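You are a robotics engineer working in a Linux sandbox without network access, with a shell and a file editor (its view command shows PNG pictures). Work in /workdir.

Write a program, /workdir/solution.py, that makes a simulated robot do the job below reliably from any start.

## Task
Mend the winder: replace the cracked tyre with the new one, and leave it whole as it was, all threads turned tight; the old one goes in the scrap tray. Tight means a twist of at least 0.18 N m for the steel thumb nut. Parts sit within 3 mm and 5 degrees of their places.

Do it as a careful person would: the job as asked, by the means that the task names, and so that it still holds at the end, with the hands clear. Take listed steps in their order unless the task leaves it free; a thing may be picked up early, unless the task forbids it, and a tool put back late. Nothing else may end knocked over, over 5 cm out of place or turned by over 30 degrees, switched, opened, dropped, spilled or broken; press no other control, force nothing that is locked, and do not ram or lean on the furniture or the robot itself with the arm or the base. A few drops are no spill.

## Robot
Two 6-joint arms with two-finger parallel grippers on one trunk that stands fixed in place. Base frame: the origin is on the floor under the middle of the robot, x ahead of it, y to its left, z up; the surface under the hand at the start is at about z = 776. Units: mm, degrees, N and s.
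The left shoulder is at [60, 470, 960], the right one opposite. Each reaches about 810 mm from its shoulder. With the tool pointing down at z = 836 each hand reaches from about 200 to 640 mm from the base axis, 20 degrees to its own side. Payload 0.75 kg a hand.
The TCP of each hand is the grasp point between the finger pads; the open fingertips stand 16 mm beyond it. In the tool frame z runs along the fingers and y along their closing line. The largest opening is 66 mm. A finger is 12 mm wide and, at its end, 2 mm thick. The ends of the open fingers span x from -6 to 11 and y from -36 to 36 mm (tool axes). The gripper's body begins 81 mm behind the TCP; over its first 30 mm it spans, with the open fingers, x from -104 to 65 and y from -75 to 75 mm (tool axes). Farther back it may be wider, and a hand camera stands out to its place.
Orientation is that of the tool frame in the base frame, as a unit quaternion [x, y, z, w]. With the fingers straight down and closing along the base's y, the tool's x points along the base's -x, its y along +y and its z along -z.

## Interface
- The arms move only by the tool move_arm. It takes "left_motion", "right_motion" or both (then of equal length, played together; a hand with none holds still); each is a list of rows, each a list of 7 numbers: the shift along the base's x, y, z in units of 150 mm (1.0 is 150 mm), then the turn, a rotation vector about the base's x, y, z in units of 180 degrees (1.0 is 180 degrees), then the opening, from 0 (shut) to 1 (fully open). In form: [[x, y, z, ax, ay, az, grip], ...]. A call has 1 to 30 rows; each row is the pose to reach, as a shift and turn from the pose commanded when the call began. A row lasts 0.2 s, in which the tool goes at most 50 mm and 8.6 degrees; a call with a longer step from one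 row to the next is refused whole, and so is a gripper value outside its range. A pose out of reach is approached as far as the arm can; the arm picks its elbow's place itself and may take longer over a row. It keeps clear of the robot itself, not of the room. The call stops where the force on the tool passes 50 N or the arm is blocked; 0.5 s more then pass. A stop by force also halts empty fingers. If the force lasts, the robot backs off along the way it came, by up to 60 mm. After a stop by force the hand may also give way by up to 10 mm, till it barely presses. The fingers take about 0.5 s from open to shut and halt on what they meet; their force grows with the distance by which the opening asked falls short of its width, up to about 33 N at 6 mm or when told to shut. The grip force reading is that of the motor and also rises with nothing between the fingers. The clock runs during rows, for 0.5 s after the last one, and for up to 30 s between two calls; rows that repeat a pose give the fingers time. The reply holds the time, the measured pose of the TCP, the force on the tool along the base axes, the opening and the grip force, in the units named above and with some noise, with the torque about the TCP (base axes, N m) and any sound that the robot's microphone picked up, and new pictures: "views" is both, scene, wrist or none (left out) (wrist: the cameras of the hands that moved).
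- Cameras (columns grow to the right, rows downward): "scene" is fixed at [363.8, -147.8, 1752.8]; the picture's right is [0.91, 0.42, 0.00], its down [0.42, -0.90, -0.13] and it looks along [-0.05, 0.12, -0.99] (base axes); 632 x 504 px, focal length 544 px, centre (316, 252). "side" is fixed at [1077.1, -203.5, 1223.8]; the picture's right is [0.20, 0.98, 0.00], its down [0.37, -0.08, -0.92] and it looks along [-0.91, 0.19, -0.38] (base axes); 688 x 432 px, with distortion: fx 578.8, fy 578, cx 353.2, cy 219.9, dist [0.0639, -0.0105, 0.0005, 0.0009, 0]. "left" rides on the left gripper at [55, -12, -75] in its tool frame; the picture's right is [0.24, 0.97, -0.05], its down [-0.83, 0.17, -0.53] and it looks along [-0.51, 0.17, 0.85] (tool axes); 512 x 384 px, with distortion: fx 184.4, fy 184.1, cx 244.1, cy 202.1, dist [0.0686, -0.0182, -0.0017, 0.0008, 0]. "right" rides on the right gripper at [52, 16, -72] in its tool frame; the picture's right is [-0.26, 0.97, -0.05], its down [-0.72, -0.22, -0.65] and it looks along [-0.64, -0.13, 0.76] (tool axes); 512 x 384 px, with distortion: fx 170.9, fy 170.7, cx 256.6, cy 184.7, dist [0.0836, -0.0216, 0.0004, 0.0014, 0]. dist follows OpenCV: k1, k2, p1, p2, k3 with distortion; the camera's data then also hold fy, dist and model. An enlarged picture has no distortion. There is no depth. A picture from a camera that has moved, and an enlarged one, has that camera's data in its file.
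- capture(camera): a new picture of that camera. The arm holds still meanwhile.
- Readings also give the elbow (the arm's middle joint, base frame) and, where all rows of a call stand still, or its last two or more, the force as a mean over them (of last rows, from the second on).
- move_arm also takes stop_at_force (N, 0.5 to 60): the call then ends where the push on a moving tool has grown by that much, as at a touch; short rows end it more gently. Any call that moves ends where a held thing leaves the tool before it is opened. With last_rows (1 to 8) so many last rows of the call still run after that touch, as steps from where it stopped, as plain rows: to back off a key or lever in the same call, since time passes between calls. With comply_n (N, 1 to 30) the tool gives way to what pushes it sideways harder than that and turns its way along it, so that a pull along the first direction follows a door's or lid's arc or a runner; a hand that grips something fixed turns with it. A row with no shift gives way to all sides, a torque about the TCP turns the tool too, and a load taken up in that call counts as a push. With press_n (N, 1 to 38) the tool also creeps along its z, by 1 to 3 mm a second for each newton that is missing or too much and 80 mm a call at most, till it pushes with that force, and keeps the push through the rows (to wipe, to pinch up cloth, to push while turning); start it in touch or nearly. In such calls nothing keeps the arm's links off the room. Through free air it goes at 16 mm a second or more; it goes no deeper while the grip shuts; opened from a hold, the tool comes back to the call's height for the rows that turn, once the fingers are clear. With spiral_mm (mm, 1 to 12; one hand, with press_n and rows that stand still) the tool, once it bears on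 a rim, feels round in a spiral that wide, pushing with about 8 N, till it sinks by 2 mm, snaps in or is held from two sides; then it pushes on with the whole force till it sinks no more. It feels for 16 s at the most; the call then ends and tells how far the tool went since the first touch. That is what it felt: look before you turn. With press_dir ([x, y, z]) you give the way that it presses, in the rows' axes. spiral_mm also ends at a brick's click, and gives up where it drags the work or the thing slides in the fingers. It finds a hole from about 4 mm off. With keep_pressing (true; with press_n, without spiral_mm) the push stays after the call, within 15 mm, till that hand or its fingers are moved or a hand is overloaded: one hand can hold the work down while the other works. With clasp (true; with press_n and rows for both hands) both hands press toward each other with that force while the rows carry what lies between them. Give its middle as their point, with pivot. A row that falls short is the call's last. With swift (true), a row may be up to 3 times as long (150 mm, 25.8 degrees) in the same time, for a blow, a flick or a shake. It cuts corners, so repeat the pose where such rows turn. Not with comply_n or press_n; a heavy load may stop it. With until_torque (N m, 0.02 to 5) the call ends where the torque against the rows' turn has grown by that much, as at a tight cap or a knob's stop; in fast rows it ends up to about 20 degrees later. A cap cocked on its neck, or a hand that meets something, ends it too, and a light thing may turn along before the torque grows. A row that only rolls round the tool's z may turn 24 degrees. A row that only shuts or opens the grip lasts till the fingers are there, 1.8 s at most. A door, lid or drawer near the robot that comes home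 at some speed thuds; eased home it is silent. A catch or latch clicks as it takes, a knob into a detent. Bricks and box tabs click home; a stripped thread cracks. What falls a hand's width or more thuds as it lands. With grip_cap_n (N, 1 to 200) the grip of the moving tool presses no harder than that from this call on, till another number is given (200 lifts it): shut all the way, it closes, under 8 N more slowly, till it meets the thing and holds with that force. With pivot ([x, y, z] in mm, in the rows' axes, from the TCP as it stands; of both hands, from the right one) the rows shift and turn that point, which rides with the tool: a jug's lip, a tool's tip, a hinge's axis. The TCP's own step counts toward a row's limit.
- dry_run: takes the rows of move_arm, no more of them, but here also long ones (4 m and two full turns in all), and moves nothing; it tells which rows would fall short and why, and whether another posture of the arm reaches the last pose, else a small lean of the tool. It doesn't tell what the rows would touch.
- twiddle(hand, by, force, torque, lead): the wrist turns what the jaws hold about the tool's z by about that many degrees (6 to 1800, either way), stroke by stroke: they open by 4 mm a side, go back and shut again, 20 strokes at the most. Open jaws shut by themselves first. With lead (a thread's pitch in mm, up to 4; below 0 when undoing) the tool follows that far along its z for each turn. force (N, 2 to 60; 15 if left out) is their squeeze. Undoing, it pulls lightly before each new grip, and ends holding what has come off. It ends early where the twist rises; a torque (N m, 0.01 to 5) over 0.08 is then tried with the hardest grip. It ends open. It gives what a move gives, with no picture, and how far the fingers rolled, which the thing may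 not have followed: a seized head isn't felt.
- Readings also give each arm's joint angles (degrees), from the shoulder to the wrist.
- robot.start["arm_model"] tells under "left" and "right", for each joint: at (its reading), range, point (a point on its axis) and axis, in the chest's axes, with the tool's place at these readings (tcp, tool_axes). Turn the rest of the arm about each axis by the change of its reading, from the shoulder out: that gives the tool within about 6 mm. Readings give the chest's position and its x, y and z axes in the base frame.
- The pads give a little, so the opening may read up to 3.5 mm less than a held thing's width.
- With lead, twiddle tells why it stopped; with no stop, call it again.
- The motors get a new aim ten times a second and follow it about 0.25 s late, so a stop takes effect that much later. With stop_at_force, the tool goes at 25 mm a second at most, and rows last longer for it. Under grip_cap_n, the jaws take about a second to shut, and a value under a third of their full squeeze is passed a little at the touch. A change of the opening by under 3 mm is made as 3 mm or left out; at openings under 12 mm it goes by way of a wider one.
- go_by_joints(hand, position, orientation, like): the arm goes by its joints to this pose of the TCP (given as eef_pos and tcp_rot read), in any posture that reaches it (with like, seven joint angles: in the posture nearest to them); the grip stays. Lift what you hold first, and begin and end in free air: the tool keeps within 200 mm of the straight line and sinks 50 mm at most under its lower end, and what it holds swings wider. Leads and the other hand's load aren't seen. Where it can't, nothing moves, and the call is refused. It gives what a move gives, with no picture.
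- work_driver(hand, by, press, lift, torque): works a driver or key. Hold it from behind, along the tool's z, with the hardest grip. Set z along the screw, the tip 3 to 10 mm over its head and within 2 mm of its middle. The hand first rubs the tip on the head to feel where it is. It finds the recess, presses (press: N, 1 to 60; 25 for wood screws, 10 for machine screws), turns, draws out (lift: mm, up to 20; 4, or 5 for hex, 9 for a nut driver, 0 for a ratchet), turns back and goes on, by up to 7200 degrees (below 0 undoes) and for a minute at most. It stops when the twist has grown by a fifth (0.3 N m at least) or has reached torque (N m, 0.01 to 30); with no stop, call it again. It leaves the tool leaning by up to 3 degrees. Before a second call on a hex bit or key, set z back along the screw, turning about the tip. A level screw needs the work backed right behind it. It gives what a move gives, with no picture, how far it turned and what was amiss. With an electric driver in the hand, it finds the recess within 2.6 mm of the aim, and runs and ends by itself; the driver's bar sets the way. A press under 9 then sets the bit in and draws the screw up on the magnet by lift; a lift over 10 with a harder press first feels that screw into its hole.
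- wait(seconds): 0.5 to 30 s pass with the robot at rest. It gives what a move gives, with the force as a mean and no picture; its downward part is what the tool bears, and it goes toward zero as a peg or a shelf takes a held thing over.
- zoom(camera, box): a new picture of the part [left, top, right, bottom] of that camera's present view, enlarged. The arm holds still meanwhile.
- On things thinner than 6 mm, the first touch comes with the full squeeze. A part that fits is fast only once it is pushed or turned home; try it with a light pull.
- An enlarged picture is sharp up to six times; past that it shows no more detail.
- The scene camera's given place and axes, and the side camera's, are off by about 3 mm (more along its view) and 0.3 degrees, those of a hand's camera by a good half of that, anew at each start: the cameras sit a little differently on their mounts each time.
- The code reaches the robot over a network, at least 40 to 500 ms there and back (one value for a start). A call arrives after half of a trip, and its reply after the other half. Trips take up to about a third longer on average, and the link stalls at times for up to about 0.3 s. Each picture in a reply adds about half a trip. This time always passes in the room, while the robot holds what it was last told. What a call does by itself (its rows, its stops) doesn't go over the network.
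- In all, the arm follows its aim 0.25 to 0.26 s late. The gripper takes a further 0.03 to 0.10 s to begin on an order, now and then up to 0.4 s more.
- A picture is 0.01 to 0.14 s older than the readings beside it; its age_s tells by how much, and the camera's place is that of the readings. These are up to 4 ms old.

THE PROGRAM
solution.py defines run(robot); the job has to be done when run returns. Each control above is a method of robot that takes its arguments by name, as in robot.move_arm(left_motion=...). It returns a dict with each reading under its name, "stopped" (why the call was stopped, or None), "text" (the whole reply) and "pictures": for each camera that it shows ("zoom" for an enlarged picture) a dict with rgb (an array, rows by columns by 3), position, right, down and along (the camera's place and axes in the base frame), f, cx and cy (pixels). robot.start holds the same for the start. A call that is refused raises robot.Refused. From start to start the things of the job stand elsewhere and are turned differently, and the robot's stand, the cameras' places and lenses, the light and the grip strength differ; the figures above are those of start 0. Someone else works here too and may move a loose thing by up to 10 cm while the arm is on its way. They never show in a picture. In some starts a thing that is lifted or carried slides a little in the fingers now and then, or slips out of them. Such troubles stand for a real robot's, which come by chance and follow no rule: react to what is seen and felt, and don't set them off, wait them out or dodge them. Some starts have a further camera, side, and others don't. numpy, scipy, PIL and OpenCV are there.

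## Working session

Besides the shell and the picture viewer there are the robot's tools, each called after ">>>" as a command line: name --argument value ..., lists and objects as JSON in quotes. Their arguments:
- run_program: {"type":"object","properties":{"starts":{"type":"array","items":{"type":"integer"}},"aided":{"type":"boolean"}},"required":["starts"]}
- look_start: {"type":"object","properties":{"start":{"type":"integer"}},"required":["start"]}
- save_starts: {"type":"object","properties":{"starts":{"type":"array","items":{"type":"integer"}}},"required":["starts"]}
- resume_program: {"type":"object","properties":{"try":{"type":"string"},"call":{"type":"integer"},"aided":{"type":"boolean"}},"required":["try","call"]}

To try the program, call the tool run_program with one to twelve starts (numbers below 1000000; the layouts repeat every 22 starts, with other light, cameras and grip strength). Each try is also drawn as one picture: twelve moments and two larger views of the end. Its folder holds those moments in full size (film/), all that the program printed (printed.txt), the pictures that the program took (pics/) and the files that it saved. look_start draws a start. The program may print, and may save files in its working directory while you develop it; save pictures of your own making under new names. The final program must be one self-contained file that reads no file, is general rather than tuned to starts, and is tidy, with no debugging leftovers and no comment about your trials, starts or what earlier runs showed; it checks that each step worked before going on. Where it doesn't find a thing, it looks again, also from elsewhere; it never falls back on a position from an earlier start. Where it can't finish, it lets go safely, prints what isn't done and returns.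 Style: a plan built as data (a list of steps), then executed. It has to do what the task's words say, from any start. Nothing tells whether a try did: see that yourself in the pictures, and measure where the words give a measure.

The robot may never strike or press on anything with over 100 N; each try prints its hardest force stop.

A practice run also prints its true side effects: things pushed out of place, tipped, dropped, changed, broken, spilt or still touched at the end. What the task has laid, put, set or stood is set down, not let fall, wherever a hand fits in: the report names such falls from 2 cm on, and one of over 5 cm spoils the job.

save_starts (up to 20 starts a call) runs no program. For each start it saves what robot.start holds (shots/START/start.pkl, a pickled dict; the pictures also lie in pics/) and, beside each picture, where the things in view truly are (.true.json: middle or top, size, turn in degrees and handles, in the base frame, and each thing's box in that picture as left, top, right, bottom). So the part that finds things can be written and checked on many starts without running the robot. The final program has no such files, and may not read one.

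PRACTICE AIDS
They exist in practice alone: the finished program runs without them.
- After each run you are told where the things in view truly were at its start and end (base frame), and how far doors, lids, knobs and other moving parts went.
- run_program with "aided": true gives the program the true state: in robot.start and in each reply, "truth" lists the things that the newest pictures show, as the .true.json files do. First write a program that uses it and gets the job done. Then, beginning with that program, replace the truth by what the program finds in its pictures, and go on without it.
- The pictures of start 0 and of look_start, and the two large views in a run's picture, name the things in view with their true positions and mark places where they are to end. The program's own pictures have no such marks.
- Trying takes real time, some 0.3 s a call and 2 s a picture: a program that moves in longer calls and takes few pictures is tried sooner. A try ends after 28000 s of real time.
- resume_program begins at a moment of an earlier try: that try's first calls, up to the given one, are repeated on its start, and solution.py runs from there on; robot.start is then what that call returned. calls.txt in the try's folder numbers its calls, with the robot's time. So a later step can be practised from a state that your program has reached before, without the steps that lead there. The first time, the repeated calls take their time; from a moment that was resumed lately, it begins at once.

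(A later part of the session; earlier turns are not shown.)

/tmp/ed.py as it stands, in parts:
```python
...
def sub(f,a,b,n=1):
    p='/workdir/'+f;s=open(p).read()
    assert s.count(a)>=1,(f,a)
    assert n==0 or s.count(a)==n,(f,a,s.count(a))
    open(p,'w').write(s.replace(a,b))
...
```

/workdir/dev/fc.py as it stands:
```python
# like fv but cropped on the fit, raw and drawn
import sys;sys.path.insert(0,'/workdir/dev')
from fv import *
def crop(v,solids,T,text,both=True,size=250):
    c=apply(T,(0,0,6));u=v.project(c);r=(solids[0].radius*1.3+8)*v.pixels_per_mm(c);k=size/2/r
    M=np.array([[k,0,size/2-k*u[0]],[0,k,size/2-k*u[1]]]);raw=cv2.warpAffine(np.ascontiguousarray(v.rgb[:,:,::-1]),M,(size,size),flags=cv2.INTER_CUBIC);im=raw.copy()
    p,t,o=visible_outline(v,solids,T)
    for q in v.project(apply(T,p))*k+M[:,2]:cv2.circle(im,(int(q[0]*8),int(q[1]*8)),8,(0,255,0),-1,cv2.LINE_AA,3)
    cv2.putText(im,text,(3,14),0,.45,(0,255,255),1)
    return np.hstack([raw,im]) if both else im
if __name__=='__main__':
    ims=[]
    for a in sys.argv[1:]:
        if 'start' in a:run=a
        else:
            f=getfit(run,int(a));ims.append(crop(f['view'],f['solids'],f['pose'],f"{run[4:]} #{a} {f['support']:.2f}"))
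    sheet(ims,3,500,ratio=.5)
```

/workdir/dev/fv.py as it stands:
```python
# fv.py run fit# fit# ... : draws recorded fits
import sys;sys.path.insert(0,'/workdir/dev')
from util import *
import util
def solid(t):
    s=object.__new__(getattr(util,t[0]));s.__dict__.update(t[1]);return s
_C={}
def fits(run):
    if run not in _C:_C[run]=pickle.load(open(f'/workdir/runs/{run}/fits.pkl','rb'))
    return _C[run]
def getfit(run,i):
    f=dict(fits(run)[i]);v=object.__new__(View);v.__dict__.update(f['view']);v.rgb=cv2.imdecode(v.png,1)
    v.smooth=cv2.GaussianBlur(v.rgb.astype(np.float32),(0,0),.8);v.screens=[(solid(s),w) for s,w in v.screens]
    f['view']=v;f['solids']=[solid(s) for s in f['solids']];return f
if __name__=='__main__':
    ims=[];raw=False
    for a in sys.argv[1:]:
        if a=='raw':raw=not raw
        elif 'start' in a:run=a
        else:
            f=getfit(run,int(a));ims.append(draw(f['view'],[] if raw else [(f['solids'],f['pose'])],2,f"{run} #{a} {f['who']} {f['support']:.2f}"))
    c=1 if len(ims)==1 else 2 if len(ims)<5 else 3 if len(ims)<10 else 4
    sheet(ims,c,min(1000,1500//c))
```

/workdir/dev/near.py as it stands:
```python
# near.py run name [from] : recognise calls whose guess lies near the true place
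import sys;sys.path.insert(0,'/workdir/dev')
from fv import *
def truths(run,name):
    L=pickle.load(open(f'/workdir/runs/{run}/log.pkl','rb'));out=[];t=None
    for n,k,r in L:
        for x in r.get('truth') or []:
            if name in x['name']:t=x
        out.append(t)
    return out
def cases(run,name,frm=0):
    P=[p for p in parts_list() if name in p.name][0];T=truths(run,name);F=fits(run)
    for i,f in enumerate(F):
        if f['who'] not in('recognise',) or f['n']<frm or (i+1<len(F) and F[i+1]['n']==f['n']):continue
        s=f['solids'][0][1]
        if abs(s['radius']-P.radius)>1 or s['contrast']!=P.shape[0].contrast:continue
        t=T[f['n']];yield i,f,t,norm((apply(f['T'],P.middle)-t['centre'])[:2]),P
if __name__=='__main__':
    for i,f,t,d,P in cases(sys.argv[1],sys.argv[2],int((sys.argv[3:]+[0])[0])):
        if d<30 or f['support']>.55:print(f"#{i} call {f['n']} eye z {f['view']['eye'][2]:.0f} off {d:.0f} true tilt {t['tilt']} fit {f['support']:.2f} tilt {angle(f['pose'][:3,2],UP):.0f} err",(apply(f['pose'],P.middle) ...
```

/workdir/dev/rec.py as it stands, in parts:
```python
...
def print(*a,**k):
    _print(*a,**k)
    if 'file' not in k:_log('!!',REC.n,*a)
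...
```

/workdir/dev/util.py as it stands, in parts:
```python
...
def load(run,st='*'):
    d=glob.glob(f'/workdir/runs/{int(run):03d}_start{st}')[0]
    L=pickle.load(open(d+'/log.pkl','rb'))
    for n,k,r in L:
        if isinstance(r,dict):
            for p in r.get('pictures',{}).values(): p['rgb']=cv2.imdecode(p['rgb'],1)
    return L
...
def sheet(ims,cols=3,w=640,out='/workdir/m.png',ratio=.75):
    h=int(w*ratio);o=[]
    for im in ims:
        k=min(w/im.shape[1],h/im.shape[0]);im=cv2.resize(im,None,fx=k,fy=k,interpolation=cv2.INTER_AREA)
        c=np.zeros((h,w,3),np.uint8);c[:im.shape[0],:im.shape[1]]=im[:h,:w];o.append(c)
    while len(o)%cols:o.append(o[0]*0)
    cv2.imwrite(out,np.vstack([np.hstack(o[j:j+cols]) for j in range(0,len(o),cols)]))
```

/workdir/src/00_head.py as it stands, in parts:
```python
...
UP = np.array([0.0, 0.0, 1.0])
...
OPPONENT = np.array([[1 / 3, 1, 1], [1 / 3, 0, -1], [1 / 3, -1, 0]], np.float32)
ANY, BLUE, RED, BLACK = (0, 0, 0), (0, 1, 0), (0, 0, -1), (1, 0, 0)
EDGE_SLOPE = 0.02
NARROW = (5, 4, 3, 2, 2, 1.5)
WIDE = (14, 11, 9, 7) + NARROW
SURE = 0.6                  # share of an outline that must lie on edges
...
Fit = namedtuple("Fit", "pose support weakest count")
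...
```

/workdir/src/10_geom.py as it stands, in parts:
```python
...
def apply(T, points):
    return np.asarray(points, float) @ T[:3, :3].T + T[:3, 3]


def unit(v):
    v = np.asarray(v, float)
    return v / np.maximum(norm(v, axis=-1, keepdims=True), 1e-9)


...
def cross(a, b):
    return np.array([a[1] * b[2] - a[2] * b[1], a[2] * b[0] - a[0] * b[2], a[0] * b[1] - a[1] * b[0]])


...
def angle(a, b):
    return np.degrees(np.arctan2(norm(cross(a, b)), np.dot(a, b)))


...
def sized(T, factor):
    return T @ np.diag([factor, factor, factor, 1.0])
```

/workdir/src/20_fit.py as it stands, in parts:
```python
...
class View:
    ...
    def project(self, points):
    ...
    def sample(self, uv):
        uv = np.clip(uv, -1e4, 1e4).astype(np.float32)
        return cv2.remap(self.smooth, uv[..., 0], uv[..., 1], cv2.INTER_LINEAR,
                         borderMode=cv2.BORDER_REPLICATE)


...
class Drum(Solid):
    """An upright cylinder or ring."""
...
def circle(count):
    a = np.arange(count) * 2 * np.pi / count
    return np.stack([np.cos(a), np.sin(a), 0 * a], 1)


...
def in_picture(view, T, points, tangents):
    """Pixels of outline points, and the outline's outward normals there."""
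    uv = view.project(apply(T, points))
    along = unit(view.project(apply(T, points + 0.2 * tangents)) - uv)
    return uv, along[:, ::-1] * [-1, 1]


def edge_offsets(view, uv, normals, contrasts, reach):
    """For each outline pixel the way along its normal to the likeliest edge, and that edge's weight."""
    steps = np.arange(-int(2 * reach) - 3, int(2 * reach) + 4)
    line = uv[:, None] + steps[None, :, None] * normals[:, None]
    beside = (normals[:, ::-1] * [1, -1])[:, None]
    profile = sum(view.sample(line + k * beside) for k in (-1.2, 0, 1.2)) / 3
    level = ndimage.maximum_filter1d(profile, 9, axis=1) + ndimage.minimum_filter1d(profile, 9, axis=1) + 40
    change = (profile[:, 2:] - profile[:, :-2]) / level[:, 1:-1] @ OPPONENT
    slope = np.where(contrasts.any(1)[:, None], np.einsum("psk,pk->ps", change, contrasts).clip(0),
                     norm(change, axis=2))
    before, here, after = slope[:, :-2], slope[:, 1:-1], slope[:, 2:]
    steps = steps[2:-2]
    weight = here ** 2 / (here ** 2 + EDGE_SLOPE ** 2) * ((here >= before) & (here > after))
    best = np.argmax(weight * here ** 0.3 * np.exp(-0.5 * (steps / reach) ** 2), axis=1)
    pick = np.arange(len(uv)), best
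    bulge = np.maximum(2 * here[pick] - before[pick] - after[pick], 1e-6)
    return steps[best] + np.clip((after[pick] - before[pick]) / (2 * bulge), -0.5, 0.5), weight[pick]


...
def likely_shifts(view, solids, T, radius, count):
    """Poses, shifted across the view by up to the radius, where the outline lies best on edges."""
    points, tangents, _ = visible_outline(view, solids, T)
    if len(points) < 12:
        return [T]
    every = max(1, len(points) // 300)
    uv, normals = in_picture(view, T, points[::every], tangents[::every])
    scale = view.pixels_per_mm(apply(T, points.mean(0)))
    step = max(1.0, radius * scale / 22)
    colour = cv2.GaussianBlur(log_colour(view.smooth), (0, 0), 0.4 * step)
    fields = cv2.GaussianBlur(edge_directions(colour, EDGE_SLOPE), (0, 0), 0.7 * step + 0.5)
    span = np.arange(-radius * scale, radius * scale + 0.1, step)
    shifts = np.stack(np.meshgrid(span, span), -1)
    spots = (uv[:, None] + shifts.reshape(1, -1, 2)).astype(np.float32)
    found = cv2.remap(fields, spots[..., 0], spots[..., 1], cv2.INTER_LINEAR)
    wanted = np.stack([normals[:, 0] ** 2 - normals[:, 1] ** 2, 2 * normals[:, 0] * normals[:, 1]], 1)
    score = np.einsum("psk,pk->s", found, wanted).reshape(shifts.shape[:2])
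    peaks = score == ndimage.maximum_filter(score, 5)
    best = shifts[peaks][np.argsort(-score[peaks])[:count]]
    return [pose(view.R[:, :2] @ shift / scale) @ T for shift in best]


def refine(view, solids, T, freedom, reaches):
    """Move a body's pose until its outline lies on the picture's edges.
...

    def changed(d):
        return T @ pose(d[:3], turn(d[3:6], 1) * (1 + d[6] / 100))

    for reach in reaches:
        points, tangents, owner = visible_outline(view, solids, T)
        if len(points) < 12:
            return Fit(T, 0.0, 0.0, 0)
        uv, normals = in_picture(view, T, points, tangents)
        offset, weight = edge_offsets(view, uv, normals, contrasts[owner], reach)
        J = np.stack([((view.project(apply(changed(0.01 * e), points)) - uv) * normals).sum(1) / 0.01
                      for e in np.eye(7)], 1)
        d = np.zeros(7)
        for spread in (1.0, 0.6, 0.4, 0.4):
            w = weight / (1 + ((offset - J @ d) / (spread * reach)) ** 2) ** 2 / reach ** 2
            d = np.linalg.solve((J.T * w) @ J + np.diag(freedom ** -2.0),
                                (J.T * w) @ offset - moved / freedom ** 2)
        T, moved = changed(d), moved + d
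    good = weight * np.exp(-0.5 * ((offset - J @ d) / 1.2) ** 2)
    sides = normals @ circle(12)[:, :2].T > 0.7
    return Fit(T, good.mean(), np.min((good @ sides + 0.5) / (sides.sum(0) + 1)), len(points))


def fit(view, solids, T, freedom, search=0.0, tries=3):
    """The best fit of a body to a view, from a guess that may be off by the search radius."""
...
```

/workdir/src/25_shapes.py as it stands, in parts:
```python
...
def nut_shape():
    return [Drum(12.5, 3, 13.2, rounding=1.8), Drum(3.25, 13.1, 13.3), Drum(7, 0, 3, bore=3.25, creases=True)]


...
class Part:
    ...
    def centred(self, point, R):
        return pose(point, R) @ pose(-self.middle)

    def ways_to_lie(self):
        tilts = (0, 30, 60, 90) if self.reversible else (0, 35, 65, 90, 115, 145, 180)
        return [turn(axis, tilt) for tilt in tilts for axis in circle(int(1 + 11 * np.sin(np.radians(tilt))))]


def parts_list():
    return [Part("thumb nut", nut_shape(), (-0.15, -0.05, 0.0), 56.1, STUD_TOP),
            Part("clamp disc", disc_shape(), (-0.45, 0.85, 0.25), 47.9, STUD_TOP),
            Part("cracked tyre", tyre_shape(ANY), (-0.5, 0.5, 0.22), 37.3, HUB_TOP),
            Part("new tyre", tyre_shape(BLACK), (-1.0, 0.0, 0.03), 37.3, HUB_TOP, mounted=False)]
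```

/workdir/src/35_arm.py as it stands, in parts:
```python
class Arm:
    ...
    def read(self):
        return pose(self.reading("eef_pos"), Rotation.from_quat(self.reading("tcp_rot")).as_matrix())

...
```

View /workdir/m.png

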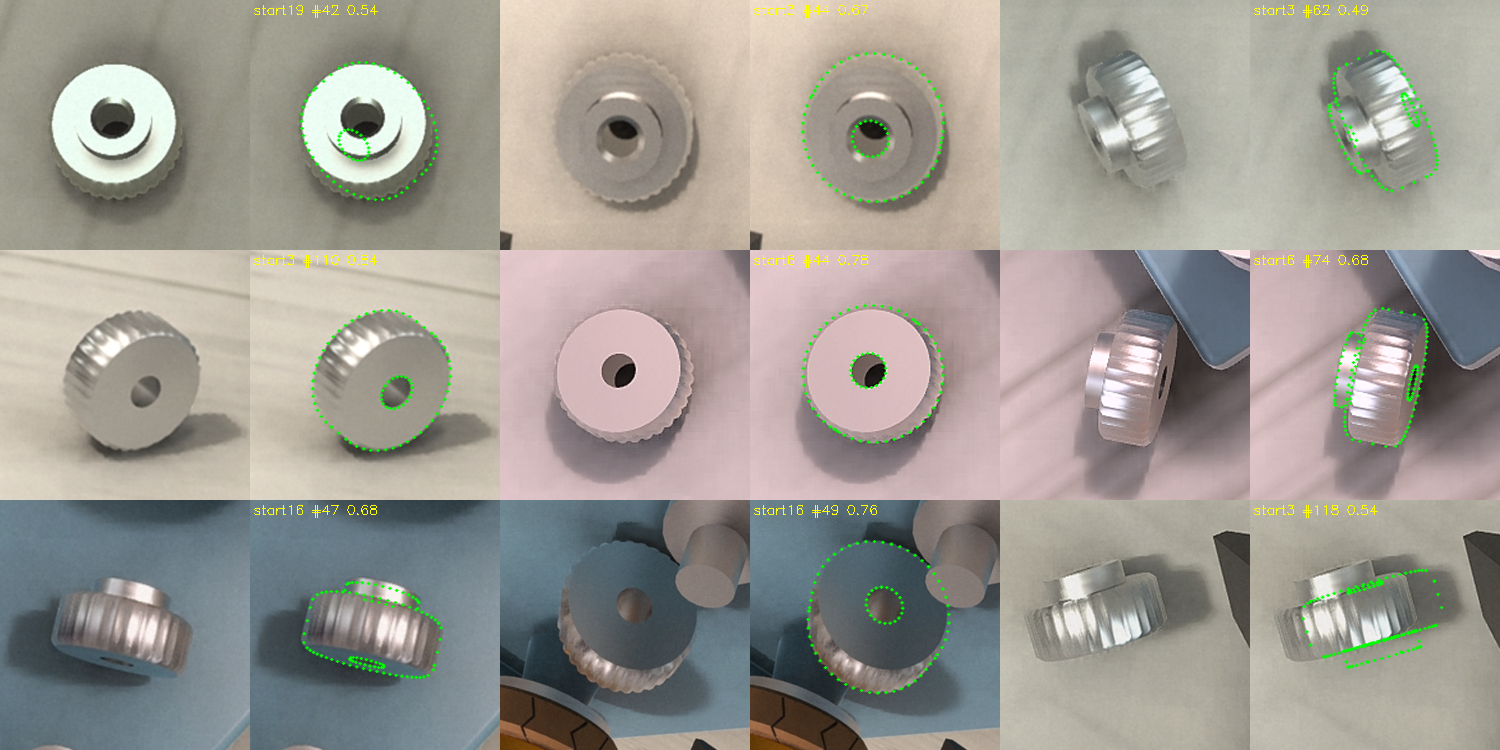

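```bash
cd /workdir && python3 - <<'E'
import json
for s in (0,3,6,16,19):
    d=json.load(open(f'shots/{s}/pics/000_scene.true.json'))
    L=d if isinstance(d,list) else d.get('things',d)
    for t in L:
        if any(k in t['name'] for k in('nut','disc','tyre','winder')):print(s,{k:v for k,v in t.items() if k!='box'})
E
cat > /tmp/big.py <<'E'
import sys;sys.path.insert(0,'/workdir/dev')
from fc import *
ims=[]
for run,i in (('022_start3',118),('022_start16',47),('022_start6',74),('022_start6',76),('022_start19',42),('022_start6',44)):
    f=getfit(run,i);ims.append(crop(f['view'],f['solids'],f['pose'],'',size=500)[:,:500])
sheet(ims,3,500,ratio=1)
E
python3 /tmp/big.py
```

```text
0 {'name': 'table bobbin winder', 'centre': [397.0, -50.0, 808.0], 'size': [182.0, 96.0, 65.0], 'yaw': -40.0, 'tilt': 0, 'foot_top_z': [776.0, 841.0]}
0 {'name': 'new tyre', 'centre': [471.0, -271.0, 789.0], 'size': [46.0, 46.0, 11.0], 'yaw': 9.0, 'tilt': 0, 'foot_top_z': [783.0, 794.0]}
0 {'name': 'brass clamp disc', 'centre': [406.0, -57.0, 829.0], 'size': [36.0, 36.0, 9.0], 'yaw': -40.0, 'tilt': 0, 'foot_top_z': [824.0, 833.0]}
0 {'name': 'steel thumb nut', 'centre': [406.0, -57.0, 840.0], 'size': [25.0, 25.0, 13.0], 'yaw': -40.0, 'tilt': 0, 'foot_top_z': [833.0, 846.0]}
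0 {'name': 'cracked tyre', 'centre': [406.0, -57.0, 819.0], 'size': [46.0, 46.0, 11.0], 'yaw': -40.0, 'tilt': 0, 'foot_top_z': [814.0, 824.0]}
0 {'name': 'spare tyre board', 'centre': [467.0, -257.0, 779.0], 'size': [114.0, 99.0, 8.0], 'yaw': 72.0, 'tilt': 0, 'foot_top_z': [775.0, 783.0]}
3 {'name': 'table bobbin winder', 'centre': [433.0, 37.0, 804.0], 'size': [190.0, 100.0, 68.0], 'yaw': -68.0, 'tilt': 0, 'foot_top_z': [770.0, 838.0]}
3 {'name': 'new tyre', 'centre': [376.0, 261.0, 784.0], 'size': [48.0, 48.0, 11.0], 'yaw': 53.0, 'tilt': 0, 'foot_top_z': [778.0, 789.0]}
3 {'name': 'brass clamp disc', 'centre': [437.0, 26.0, 826.0], 'size': [38.0, 38.0, 9.0], 'yaw': -68.0, 'tilt': 0, 'foot_top_z': [821.0, 830.0]}
3 {'name': 'steel thumb nut', 'centre': [437.0, 26.0, 837.0], 'size': [26.0, 26.0, 14.0], 'yaw': -68.0, 'tilt': 0, 'foot_top_z': [830.0, 844.0]}
3 {'name': 'cracked tyre', 'centre': [437.0, 26.0, 816.0], 'size': [48.0, 48.0, 11.0], 'yaw': -68.0, 'tilt': 0, 'foot_top_z': [810.0, 821.0]}
3 {'name': 'spare tyre board', 'centre': [399.0, 244.0, 774.0], 'size': [114.0, 98.0, 8.0], 'yaw': -108.0, 'tilt': 0, 'foot_top_z': [770.0, 778.0]}
6 {'name': 'table bobbin winder', 'centre': [347.0, -80.0, 804.0], 'size': [185.0, 98.0, 66.0], 'yaw': -91.0, 'tilt': 0, 'foot_top_z': [771.0, 837.0]}
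6 {'name': 'new tyre', 'centre': [360.0, 152.0, 781.0], 'size': [47.0, 47.0, 11.0], 'yaw': 38.0, 'tilt': 14, 'foot_top_z': [769.0, 794.0]}
6 {'name': 'brass clamp disc', 'centre': [347.0, -92.0, 825.0], 'size': [37.0, 37.0, 9.0], 'yaw': -91.0, 'tilt': 0, 'foot_top_z': [820.0, 829.0]}
6 {'name': 'steel thumb nut', 'centre': [347.0, -92.0, 836.0], 'size': [25.0, 25.0, 14.0], 'yaw': -91.0, 'tilt': 0, 'foot_top_z': [829.0, 843.0]}
6 {'name': 'cracked tyre', 'centre': [347.0, -92.0, 815.0], 'size': [47.0, 47.0, 11.0], 'yaw': -91.0, 'tilt': 0, 'foot_top_z': [810.0, 820.0]}
6 {'name': 'spare tyre board', 'centre': [413.0, 105.0, 775.0], 'size': [118.0, 94.0, 8.0], 'yaw': -79.0, 'tilt': 0, 'foot_top_z': [771.0, 778.0]}
16 {'name': 'table bobbin winder', 'centre': [432.0, 23.0, 815.0], 'size': [187.0, 98.0, 67.0], 'yaw': -105.0, 'tilt': 0, 'foot_top_z': [782.0, 849.0]}
16 {'name': 'new tyre', 'centre': [481.0, -206.0, 795.0], 'size': [47.0, 47.0, 11.0], 'yaw': -80.0, 'tilt': 0, 'foot_top_z': [789.0, 800.0]}
16 {'name': 'brass clamp disc', 'centre': [429.0, 11.0, 836.0], 'size': [37.0, 37.0, 9.0], 'yaw': -105.0, 'tilt': 0, 'foot_top_z': [832.0, 841.0]}
16 {'name': 'steel thumb nut', 'centre': [429.0, 11.0, 848.0], 'size': [26.0, 26.0, 14.0], 'yaw': -105.0, 'tilt': 0, 'foot_top_z': [841.0, 855.0]}
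16 {'name': 'cracked tyre', 'centre': [429.0, 11.0, 827.0], 'size': [47.0, 47.0, 11.0], 'yaw': -105.0, 'tilt': 0, 'foot_top_z': [821.0, 832.0]}
16 {'name': 'spare tyre board', 'centre': [480.0, -217.0, 786.0], 'size': [117.0, 93.0, 7.0], 'yaw': 96.0, 'tilt': 0, 'foot_top_z': [782.0, 789.0]}
19 {'name': 'table bobbin winder', 'centre': [408.0, -20.0, 805.0], 'size': [189.0, 99.0, 68.0], 'yaw': -68.0, 'tilt': 0, 'foot_top_z': [771.0, 839.0]}
19 {'name': 'new tyre', 'centre': [397.0, -257.0, 785.0], 'size': [48.0, 48.0, 11.0], 'yaw': -8.0, 'tilt': 0, 'foot_top_z': [779.0, 790.0]}
19 {'name': 'brass clamp disc', 'centre': [412.0, -31.0, 827.0], 'size': [38.0, 38.0, 9.0], 'yaw': -68.0, 'tilt': 0, 'foot_top_z': [822.0, 831.0]}
19 {'name': 'steel thumb nut', 'centre': [412.0, -31.0, 838.0], 'size': [26.0, 26.0, 14.0], 'yaw': -68.0, 'tilt': 0, 'foot_top_z': [831.0, 845.0]}
19 {'name': 'cracked tyre', 'centre': [412.0, -31.0, 817.0], 'size': [48.0, 48.0, 11.0], 'yaw': -68.0, 'tilt': 0, 'foot_top_z': [811.0, 822.0]}
19 {'name': 'spare tyre board', 'centre': [411.0, -205.0, 775.0], 'size': [118.0, 97.0, 8.0], 'yaw': 87.0, 'tilt': 0, 'foot_top_z': [771.0, 779.0]}
```

View /workdir/m.png

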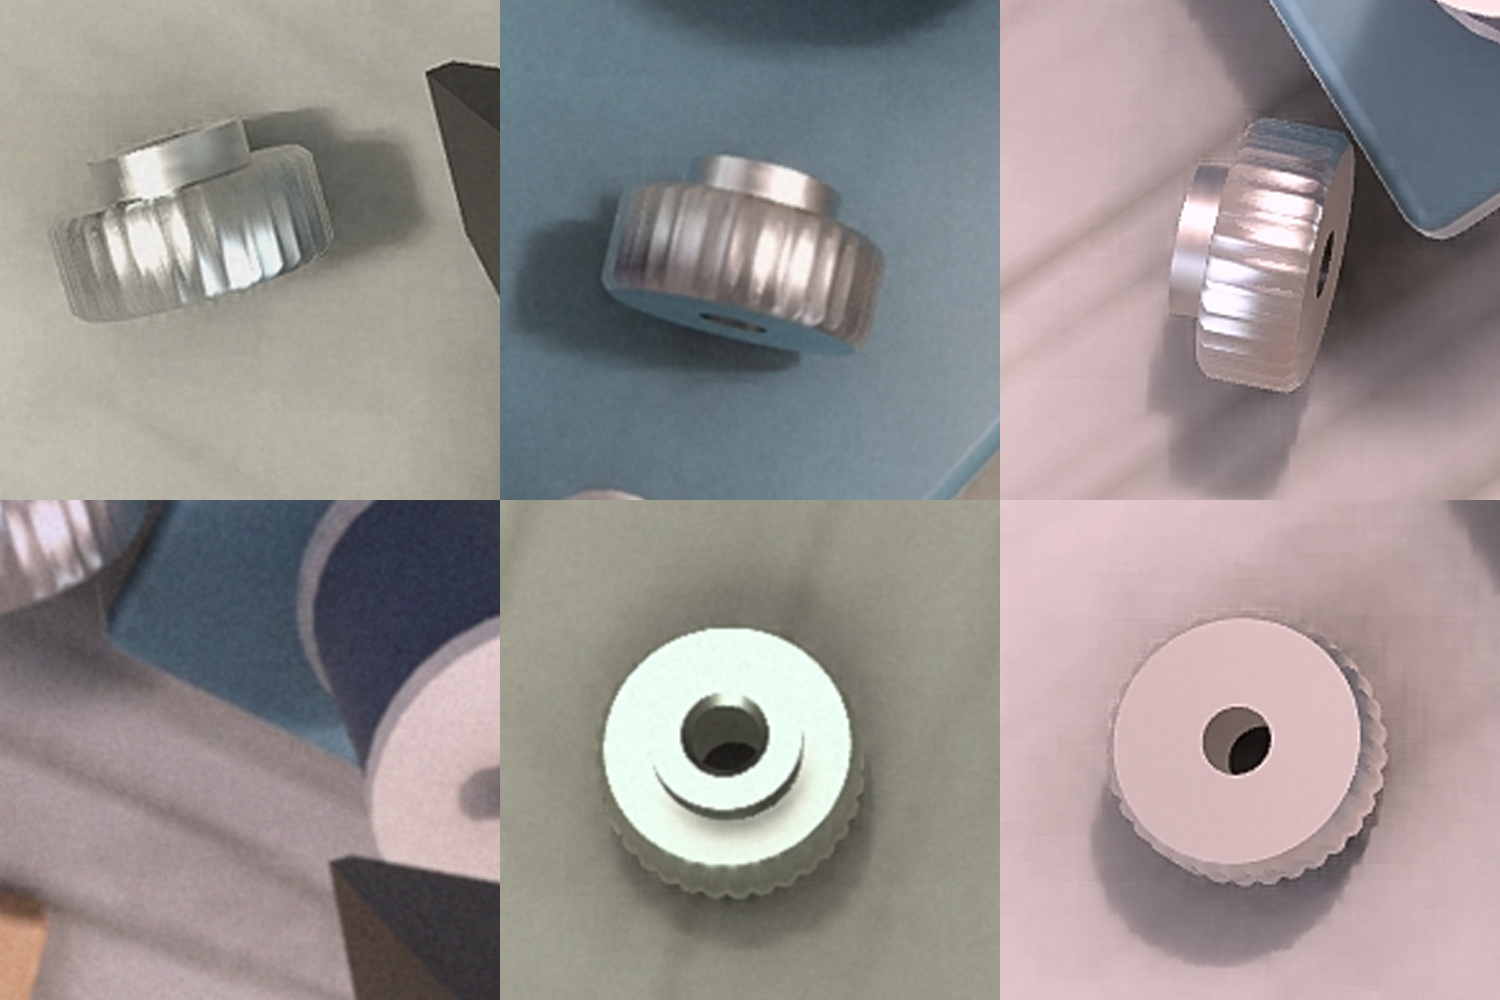

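```bash
cd /workdir && cat > dev/mkset.py <<'E'
# collects recognise views with truth into dev/set.pkl
import sys;sys.path.insert(0,'/workdir/dev')
from near import *
import fv,re
out=[]
for d in sorted(glob.glob('/workdir/runs/0*_start*')):
    run=d.split('/')[-1]
    if int(run[:3])<21:continue
    tr=open(d+'/trace.txt').read();m=re.findall(r'table (\S+) size (\S+)',tr)
    if not m:continue
    table,size=map(float,m[-1])
    for name in('thumb nut','clamp disc','cracked tyre','new tyre'):
        try:
            for i,f,t,dist,P in cases(run,name):
                out.append(dict(run=run,i=i,name=name,view=f['view'],T=f['T'],pose=f['pose'],support=f['support'],truth=t,off=dist,table=table,size=size))
        except TypeError:pass
    fv._C.clear()
pickle.dump(out,open('/workdir/dev/set.pkl','wb'))
import collections
print(collections.Counter((c['name'],'neg' if c['off']>30 else 'flat' if c['truth']['tilt']<5 else 'odd') for c in out))
for c in out:
    if c['off']<30 and c['truth']['tilt']>=5 and 'nut' in c['name']:print(c['run'],c['i'],c['truth']['tilt'],c['truth']['size'],round(c['view']['eye'][2]),round(c['off']),'%.2f'%c['support'])
E
python3 dev/mkset.py
```

```text
Counter({('thumb nut', 'neg'): 323, ('thumb nut', 'flat'): 102, ('new tyre', 'flat'): 98, ('clamp disc', 'flat'): 73, ('cracked tyre', 'flat'): 57, ('thumb nut', 'odd'): 53, ('clamp disc', 'neg'): 32, ('clamp disc', 'odd'): 13, ('cracked tyre', 'odd'): 9, ('new tyre', 'odd'): 5, ('cracked tyre', 'neg'): 1, ('new tyre', 'neg'): 1})
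022_start16 46 90 [26.0, 26.0, 14.0] 1737 5 0.67
022_start16 47 90 [26.0, 26.0, 14.0] 971 6 0.68
022_start16 48 90 [26.0, 26.0, 14.0] 878 4 0.83
022_start16 49 90 [26.0, 26.0, 14.0] 863 4 0.76
022_start19 42 180 [26.0, 26.0, 14.0] 1714 3 0.54
022_start19 49 180 [26.0, 26.0, 14.0] 1714 4 0.53
022_start19 103 180 [26.0, 26.0, 14.0] 1714 3 0.54
022_start19 112 180 [26.0, 26.0, 14.0] 1714 5 0.55
022_start19 153 180 [26.0, 26.0, 14.0] 1714 5 0.57
022_start19 161 180 [26.0, 26.0, 14.0] 1714 13 0.53
022_start19 225 180 [26.0, 26.0, 14.0] 1714 4 0.54
022_start19 233 180 [26.0, 26.0, 14.0] 1714 5 0.56
022_start19 322 180 [26.0, 26.0, 14.0] 1714 3 0.54
022_start19 331 180 [26.0, 26.0, 14.0] 1714 13 0.55
022_start19 370 180 [26.0, 26.0, 14.0] 1126 6 0.60
022_start3 43 180 [26.0, 26.0, 14.0] 1721 4 0.61
022_start3 44 180 [26.0, 26.0, 14.0] 950 4 0.67
022_start3 45 180 [26.0, 26.0, 14.0] 889 5 0.67
022_start3 46 180 [26.0, 26.0, 14.0] 886 6 0.66
022_start3 62 90 [26.0, 26.0, 14.0] 1721 9 0.49
022_start3 110 90 [26.0, 26.0, 14.0] 1196 6 0.84
022_start3 118 90 [26.0, 26.0, 14.0] 962 16 0.54
022_start3 129 90 [26.0, 26.0, 14.0] 1721 8 0.52
022_start3 171 90 [26.0, 26.0, 14.0] 1196 8 0.83
022_start3 174 90 [26.0, 26.0, 14.0] 959 12 0.54
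022_start3 188 90 [26.0, 26.0, 14.0] 1721 7 0.51
022_start3 230 90 [26.0, 26.0, 14.0] 1196 7 0.84
022_start3 234 90 [26.0, 26.0, 14.0] 958 13 0.55
022_start3 247 90 [26.0, 26.0, 14.0] 1721 2 0.52
022_start3 285 90 [26.0, 26.0, 14.0] 1196 7 0.84
022_start3 289 90 [26.0, 26.0, 14.0] 958 15 0.54
022_start3 303 90 [26.0, 26.0, 14.0] 1721 9 0.47
022_start3 341 90 [26.0, 26.0, 14.0] 1196 5 0.84
022_start3 344 90 [26.0, 26.0, 14.0] 957 6 0.59
022_start3 357 90 [26.0, 26.0, 14.0] 1721 7 0.54
022_start3 395 90 [26.0, 26.0, 14.0] 1196 7 0.84
022_start3 398 90 [26.0, 26.0, 14.0] 959 12 0.57
022_start4 65 180 [26.0, 26.0, 14.0] 1794 13 0.58
022_start4 66 180 [26.0, 26.0, 14.0] 951 3 0.69
022_start4 68 180 [26.0, 26.0, 14.0] 891 3 0.69
022_start4 69 180 [26.0, 26.0, 14.0] 879 5 0.66
022_start4 71 180 [26.0, 26.0, 14.0] 892 6 0.61
022_start6 74 90 [25.0, 25.0, 14.0] 1759 14 0.68
022_start6 76 90 [25.0, 25.0, 14.0] 939 4 0.64
022_start6 93 90 [25.0, 25.0, 14.0] 1759 14 0.69
022_start6 95 90 [25.0, 25.0, 14.0] 940 4 0.66
022_start6 113 90 [25.0, 25.0, 14.0] 1759 14 0.68
022_start6 115 90 [25.0, 25.0, 14.0] 938 4 0.66
022_start6 116 90 [25.0, 25.0, 14.0] 900 1 0.64
022_start6 117 90 [25.0, 25.0, 14.0] 896 1 0.65
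022_start6 137 90 [25.0, 25.0, 14.0] 1759 28 0.50
022_start6 174 90 [25.0, 25.0, 14.0] 1174 19 0.70
022_start6 176 90 [25.0, 25.0, 14.0] 936 13 0.76
```

```bash
cd /workdir && cat > dev/st.py <<'E'
import sys;sys.path.insert(0,'/workdir/dev')
from fc import *
SET=pickle.load(open('/workdir/dev/set.pkl','rb'))
def vw(c):
    v=object.__new__(View);v.__dict__.update(c['view']);v.rgb=cv2.imdecode(v.png,1)
    v.smooth=cv2.GaussianBlur(v.rgb.astype(np.float32),(0,0),.8);v.screens=[(solid(s),w) for s,w in v.screens];return v
def case(run,i):return [c for c in SET if c['run']==run and c['i']==i][0]
E
cat > /tmp/dims.py <<'E'
import sys;sys.path.insert(0,'/workdir/dev')
from st import *
def shape(p):
    R,f,t,ro,rf,b,rb,bb=p
    return [Drum(R,f,t,rounding=ro),Drum(rf,f,t,bore=b,creases=True),Drum(rb,0,f,bore=bb,creases=True)]
p=np.array([12.5,4,13.3,1.8,11.3,3.2,7.1,4.0])
ids=[('022_start16',i) for i in(46,47,48,49)]+[('022_start19',i) for i in(42,370)]+[('022_start3',i) for i in(43,44,45,46,62,110,118)]+[('022_start4',i) for i in(65,66,68,69)]+[('022_start6',i) for i in(74,116,117,44,46)]+[('022_start6',174),('022_start6',176)]
P=parts_list()[0];items=[];ims=[]
for r,i in ids:
    c=case(r,i);v=vw(c);S=shape(p)
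    fs=[fit(v,S,sized(P.centred(c['truth']['centre'],R),c['size']),(10,10,10,12,12,0,0),15,1) for R in P.ways_to_lie() if abs(angle(R[:,2],UP)-c['truth']['tilt'])<10]
    f=max(fs,key=lambda f:f.support);f=fit(v,S,f.pose,(10,10,10,12,12,0,0),3);items.append((v,f.pose));ims.append(crop(v,S,f.pose,f'{r[4:]} {i} {f.support:.2f}',False))
sheet(ims,6,250,ratio=1)
pickle.dump([(r,i,T) for (r,i),(v,T) in zip(ids,items)],open('/tmp/items.pkl','wb'))
E
time python3 /tmp/dims.py
```

```text
Traceback (most recent call last):
  File "/tmp/dims.py", line 10, in <module>
    c=case(r,i);v=vw(c);S=shape(p)
                          ~~~~~^^^
  File "/tmp/dims.py", line 5, in shape
    return [Drum(R,f,t,rounding=ro),Drum(rf,f,t,bore=b,creases=True),Drum(rb,0,f,bore=bb,creases=True)]
                                    ~~~~^^^^^^^^^^^^^^^^^^^^^^^^^^^^
  File "/workdir/src/20_fit.py", line 103, in __init__
    for r, side in [(radius, 1)] + [(bore, -1)] * (bore > 0):
                                   ~~~~~~~~~~~~~^~~~~~~~~~~~
TypeError: can't multiply sequence by non-int of type 'numpy.bool'

real	0m0.490s
user	0m0.515s
sys	0m0.157s
```

View /workdir/m.png

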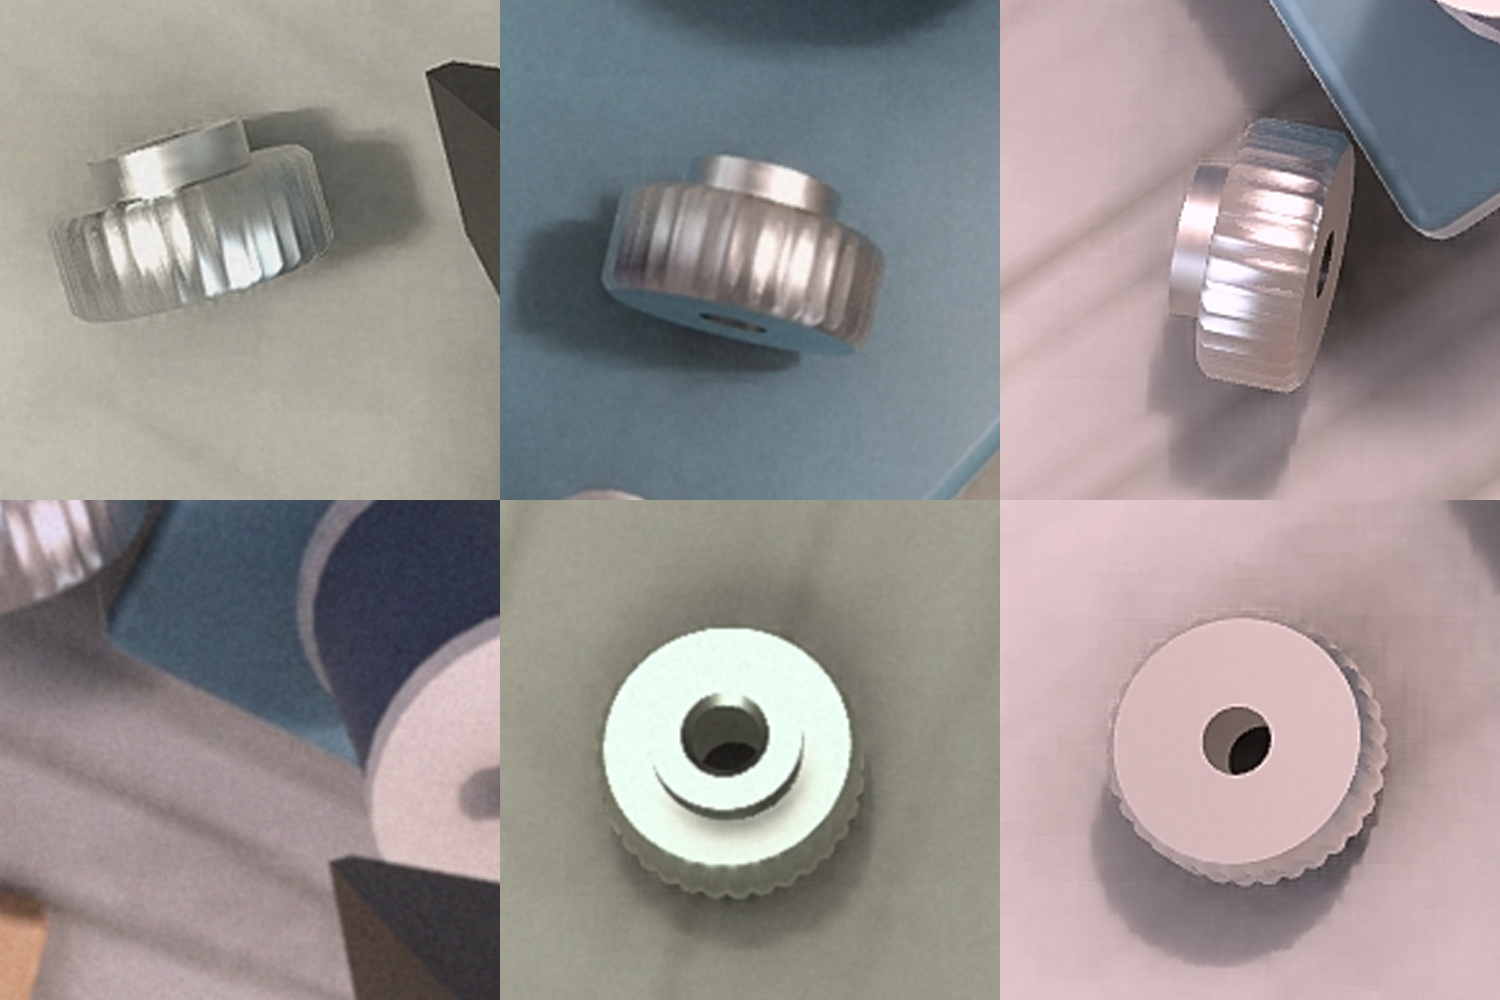

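```bash
cd /workdir && sed -i 's/R,f,t,ro,rf,b,rb,bb=p/R,f,t,ro,rf,b,rb,bb=map(float,p)/' /tmp/dims.py && time python3 /tmp/dims.py
```

```text
real	0m22.556s
user	0m19.648s
sys	0m1.059s
```

View /workdir/m.png

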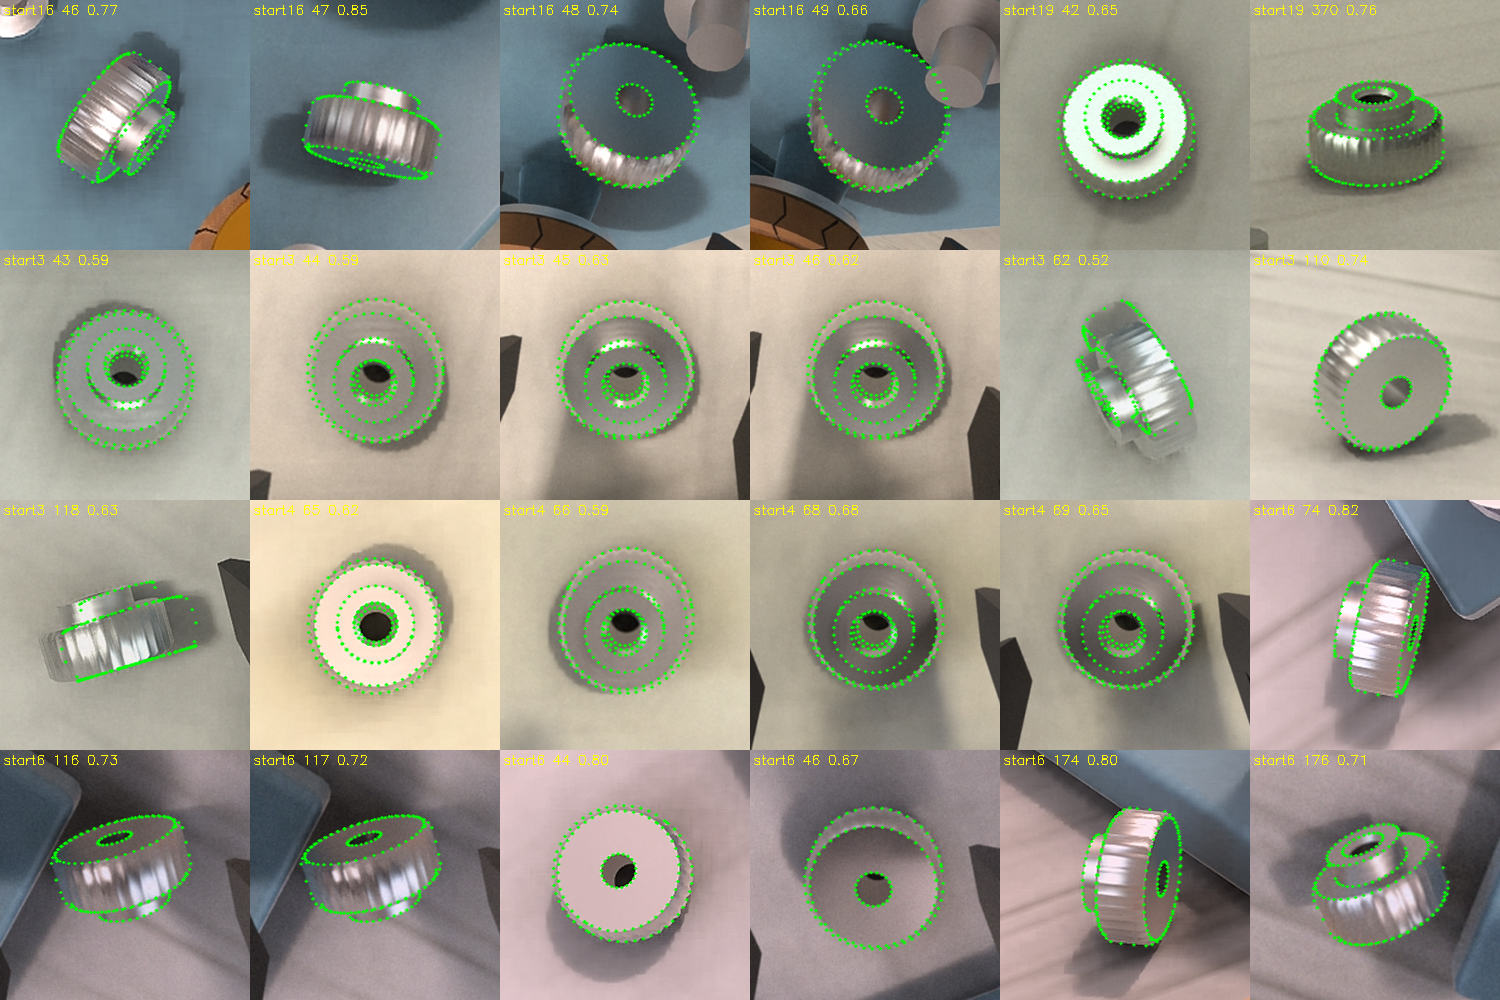

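```bash
cd /workdir && cp -r src old/src_022 && cat > /tmp/dims2.py <<'E'
import sys;sys.path.insert(0,'/workdir/dev')
from st import *
def shape(p):
    R,f,t,ro,rf,b,rb,bb,f2=map(float,p)
    return [Drum(R,f,t,rounding=ro),Drum(rf,f,t,creases=True),Drum(b,t-.1,t),Drum(rb,f2,f+1,bore=bb,creases=True)]
p=np.array([12.5,4,13.3,1.8,11.3,3.2,7.1,4.0,0])
items=[(vw(case(r,i)),T) for r,i,T in pickle.load(open('/tmp/items.pkl','rb')) if i not in(62,118)]
def sc(p,keep=False):
    S=shape(p);fs=[refine(v,S,T,(10,10,10,12,12,0,0),(3,2,1.5)) for v,T in items]
    if keep:items[:]=[(v,f.pose) for (v,T),f in zip(items,fs)]
    return np.mean([f.support for f in fs])
for it in range(3):
    for k in(1,3,4,5,6,7,8):
        ds=np.array([-.4,-.2,0,.2,.4])*(2 if k==3 else 1)/(1+(it==2));s=[sc(p+np.eye(9)[k]*d) for d in ds];p[k]+=ds[np.argmax(s)];sc(p,True)
        if it==2:print(k,np.array(s).round(3)*100)
    print(p,max(s))
E
time python3 /tmp/dims2.py
```

```text
[12.5  3.8 13.3  1.8 11.5  3.2  7.1  4.2  0. ] 0.7245415449302164
[12.5  3.8 13.3  1.4 11.5  3.2  7.1  4.2 -0.2] 0.7420668021938053
1 [74.2 74.4 74.2 73.6 72.7]
3 [73.2 74.  74.4 73.9 72.8]
4 [71.  73.2 74.4 73.8 71.7]
5 [73.8 74.4 74.4 73.8 72.8]
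6 [72.2 73.5 74.4 74.4 73.8]
7 [73.5 74.3 74.5 73.8 72.5]
8 [73.7 74.2 74.5 74.3 74. ]
[12.5  3.7 13.3  1.4 11.5  3.2  7.2  4.2 -0.2] 0.7445582526180323
real	0m20.392s
user	0m20.263s
sys	0m0.250s
```

```bash
cd /workdir && python3 - <<'E'
exec(open('/workdir/dev/ed.py').read())
print(open('/workdir/dev/ed.py').read())
sub('src/25_shapes.py','''    return [Drum(12.5, 3, 13.2, rounding=1.8), Drum(3.25, 13.1, 13.3), Drum(7, 0, 3, bore=3.25, creases=True)]''','''    return [Drum(12.5, 3.85, 13.45, rounding=1.4), Drum(11.5, 3.85, 13.45, creases=True),
            Drum(3.2, 13.35, 13.45), Drum(7.2, 0, 5, bore=4.2, creases=True)]''')
E
grep -n "def nut_shape" -A3 src/25_shapes.py
```

```text
import re
def sub(f,a,b,n=1):
    p='/workdir/'+f;s=open(p).read()
    assert s.count(a)>=1,(f,a)
    assert n==0 or s.count(a)==n,(f,a,s.count(a))
    open(p,'w').write(s.replace(a,b))
def between(f,a,b,new):
    p='/workdir/'+f;s=open(p).read();i=s.index(a);j=s.index(b,i)
    open(p,'w').write(s[:i]+new+s[j:])

31:def nut_shape():
32-    return [Drum(12.5, 3.85, 13.45, rounding=1.4), Drum(11.5, 3.85, 13.45, creases=True),
33-            Drum(3.2, 13.35, 13.45), Drum(7.2, 0, 5, bore=4.2, creases=True)]
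34-
```

```bash
cd /workdir && python3 - <<'E'
import sys;sys.path.insert(0,'/workdir/dev')
from st import *
c=case('022_start3',118);print(c['truth'])
seen=set();U=[]
for c in SET:
    k=(c['run'],c['name'],tuple((c['view']['eye']/25).round()),tuple((c['pose'][:2,3]/25).round()))
    if k not in seen:seen.add(k);U.append(c)
import collections
print(collections.Counter((c['name'],'neg' if c['off']>30 else 'flat' if c['truth']['tilt']<5 else 'odd') for c in U))
pickle.dump(U,open('/workdir/dev/set.pkl','wb'))
E
```

```text
{'name': 'steel thumb nut', 'centre': [338.0, 10.0, 784.0], 'size': [26.0, 26.0, 14.0], 'yaw': -132.0, 'tilt': 90, 'foot_top_z': [765.0, 802.0]}
Counter({('thumb nut', 'neg'): 116, ('new tyre', 'flat'): 73, ('thumb nut', 'flat'): 72, ('clamp disc', 'flat'): 59, ('cracked tyre', 'flat'): 42, ('thumb nut', 'odd'): 27, ('clamp disc', 'neg'): 17, ('clamp disc', 'odd'): 10, ('cracked tyre', 'odd'): 7, ('new tyre', 'odd'): 5, ('cracked tyre', 'neg'): 1, ('new tyre', 'neg'): 1})
```

```bash
cd /workdir && python3 - <<'E'
exec(open('/workdir/dev/ed.py').read())
f='src/20_fit.py'
sub(f,'''    """Pixels of outline points, and the outline's outward normals there."""
    uv = view.project(apply(T, points))
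    along = unit(view.project(apply(T, points + 0.2 * tangents)) - uv)
    return uv, along[:, ::-1] * [-1, 1]''','''    """Pixels of outline points, the outline's outward normals there, and how much of it each stands for."""
    uv = view.project(apply(T, points))
    along = view.project(apply(T, points + 0.2 * tangents)) - uv
    return uv, unit(along)[:, ::-1] * [-1, 1], norm(np.cross(tangents, unit(apply(inv(T), view.eye) - points)), axis=1)''')
sub(f,'''    profile = sum(view.sample(line + k * beside) for k in (-1.2, 0, 1.2)) / 3
''','''    left, middle, right = (view.sample(line + k * beside) for k in (-1.2, 0, 1.2))
    profile = (left + middle + right) / 3
''')
sub(f,'''    weight = here ** 2 / (here ** 2 + EDGE_SLOPE ** 2) *''','''    askew = KAPPA * norm((right - left) / level @ OPPONENT, axis=2)[:, 2:-2]
    weight = here ** 2 / (here ** 2 + askew ** 2 + EDGE_SLOPE ** 2) *''')
sub(f,'uv, normals = in_picture(view, T, points[::every], tangents[::every])','uv, normals, lengths = in_picture(view, T, points[::every], tangents[::every])')
sub(f,'np.einsum("psk,pk->s", found, wanted)','np.einsum("psk,pk->s", found, wanted * lengths[:, None])')
sub(f,'''        uv, normals = in_picture(view, T, points, tangents)
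''','''        uv, normals, lengths = in_picture(view, T, points, tangents)
''')
sub(f,'w = weight / (1 +','w = lengths * weight / (1 +')
sub(f,'''    sides = normals @ circle(12)[:, :2].T > 0.7
    return Fit(T, good.mean(), np.min((good @ sides + 0.5) / (sides.sum(0) + 1)), len(points))''','''    sides = (normals @ circle(12)[:, :2].T > 0.7) * lengths[:, None]
    return Fit(T, good @ lengths / lengths.sum(), np.min((good @ sides + 0.5) / (sides.sum(0) + 1)), lengths.sum())''')
sub('src/00_head.py','EDGE_SLOPE = 0.02\n','EDGE_SLOPE = 0.02\nKAPPA = 2.0\n')
E
cat > dev/cand.py <<'E'
import os;os.environ['OMP_NUM_THREADS']=os.environ['OPENBLAS_NUM_THREADS']='1'
import sys;sys.path.insert(0,'/workdir/dev')
from st import *
import multiprocessing as mp
cv2.setNumThreads(1)
PARTS={p.name:p for p in parts_list()}
def work(k):
    c=SET[k];P=PARTS[c['name']];v=vw(c);fr=(10,10,10,12,12,0,0)
    mid=np.array(c['truth']['centre']) if c['off']<30 else apply(c['pose'],P.middle)
    fs=[fit(v,P.shape,sized(P.centred(mid,R),c['size']),fr,15,1) for R in P.ways_to_lie()]
    fs.sort(key=merit);fs+=[fit(v,P.shape,f.pose,fr,5,2) for f in fs[-4:]]
    fs.sort(key=lambda f:(f.support-.25)*f.count);fs+=[fit(v,P.shape,f.pose,fr,5,2) for f in fs[-4:]]
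    return k,[tuple(f) for f in fs]
if __name__=='__main__':
    ks=[k for k,c in enumerate(SET) if c['off']>30 or c['truth']['tilt']>=5 or k%3==0]
    pickle.dump(mp.Pool(2).map(work,ks,1),open('/tmp/cand.pkl','wb'))
E
time python3 dev/cand.py
```

```text
real	8m55.494s
user	16m40.102s
sys	0m58.421s
```

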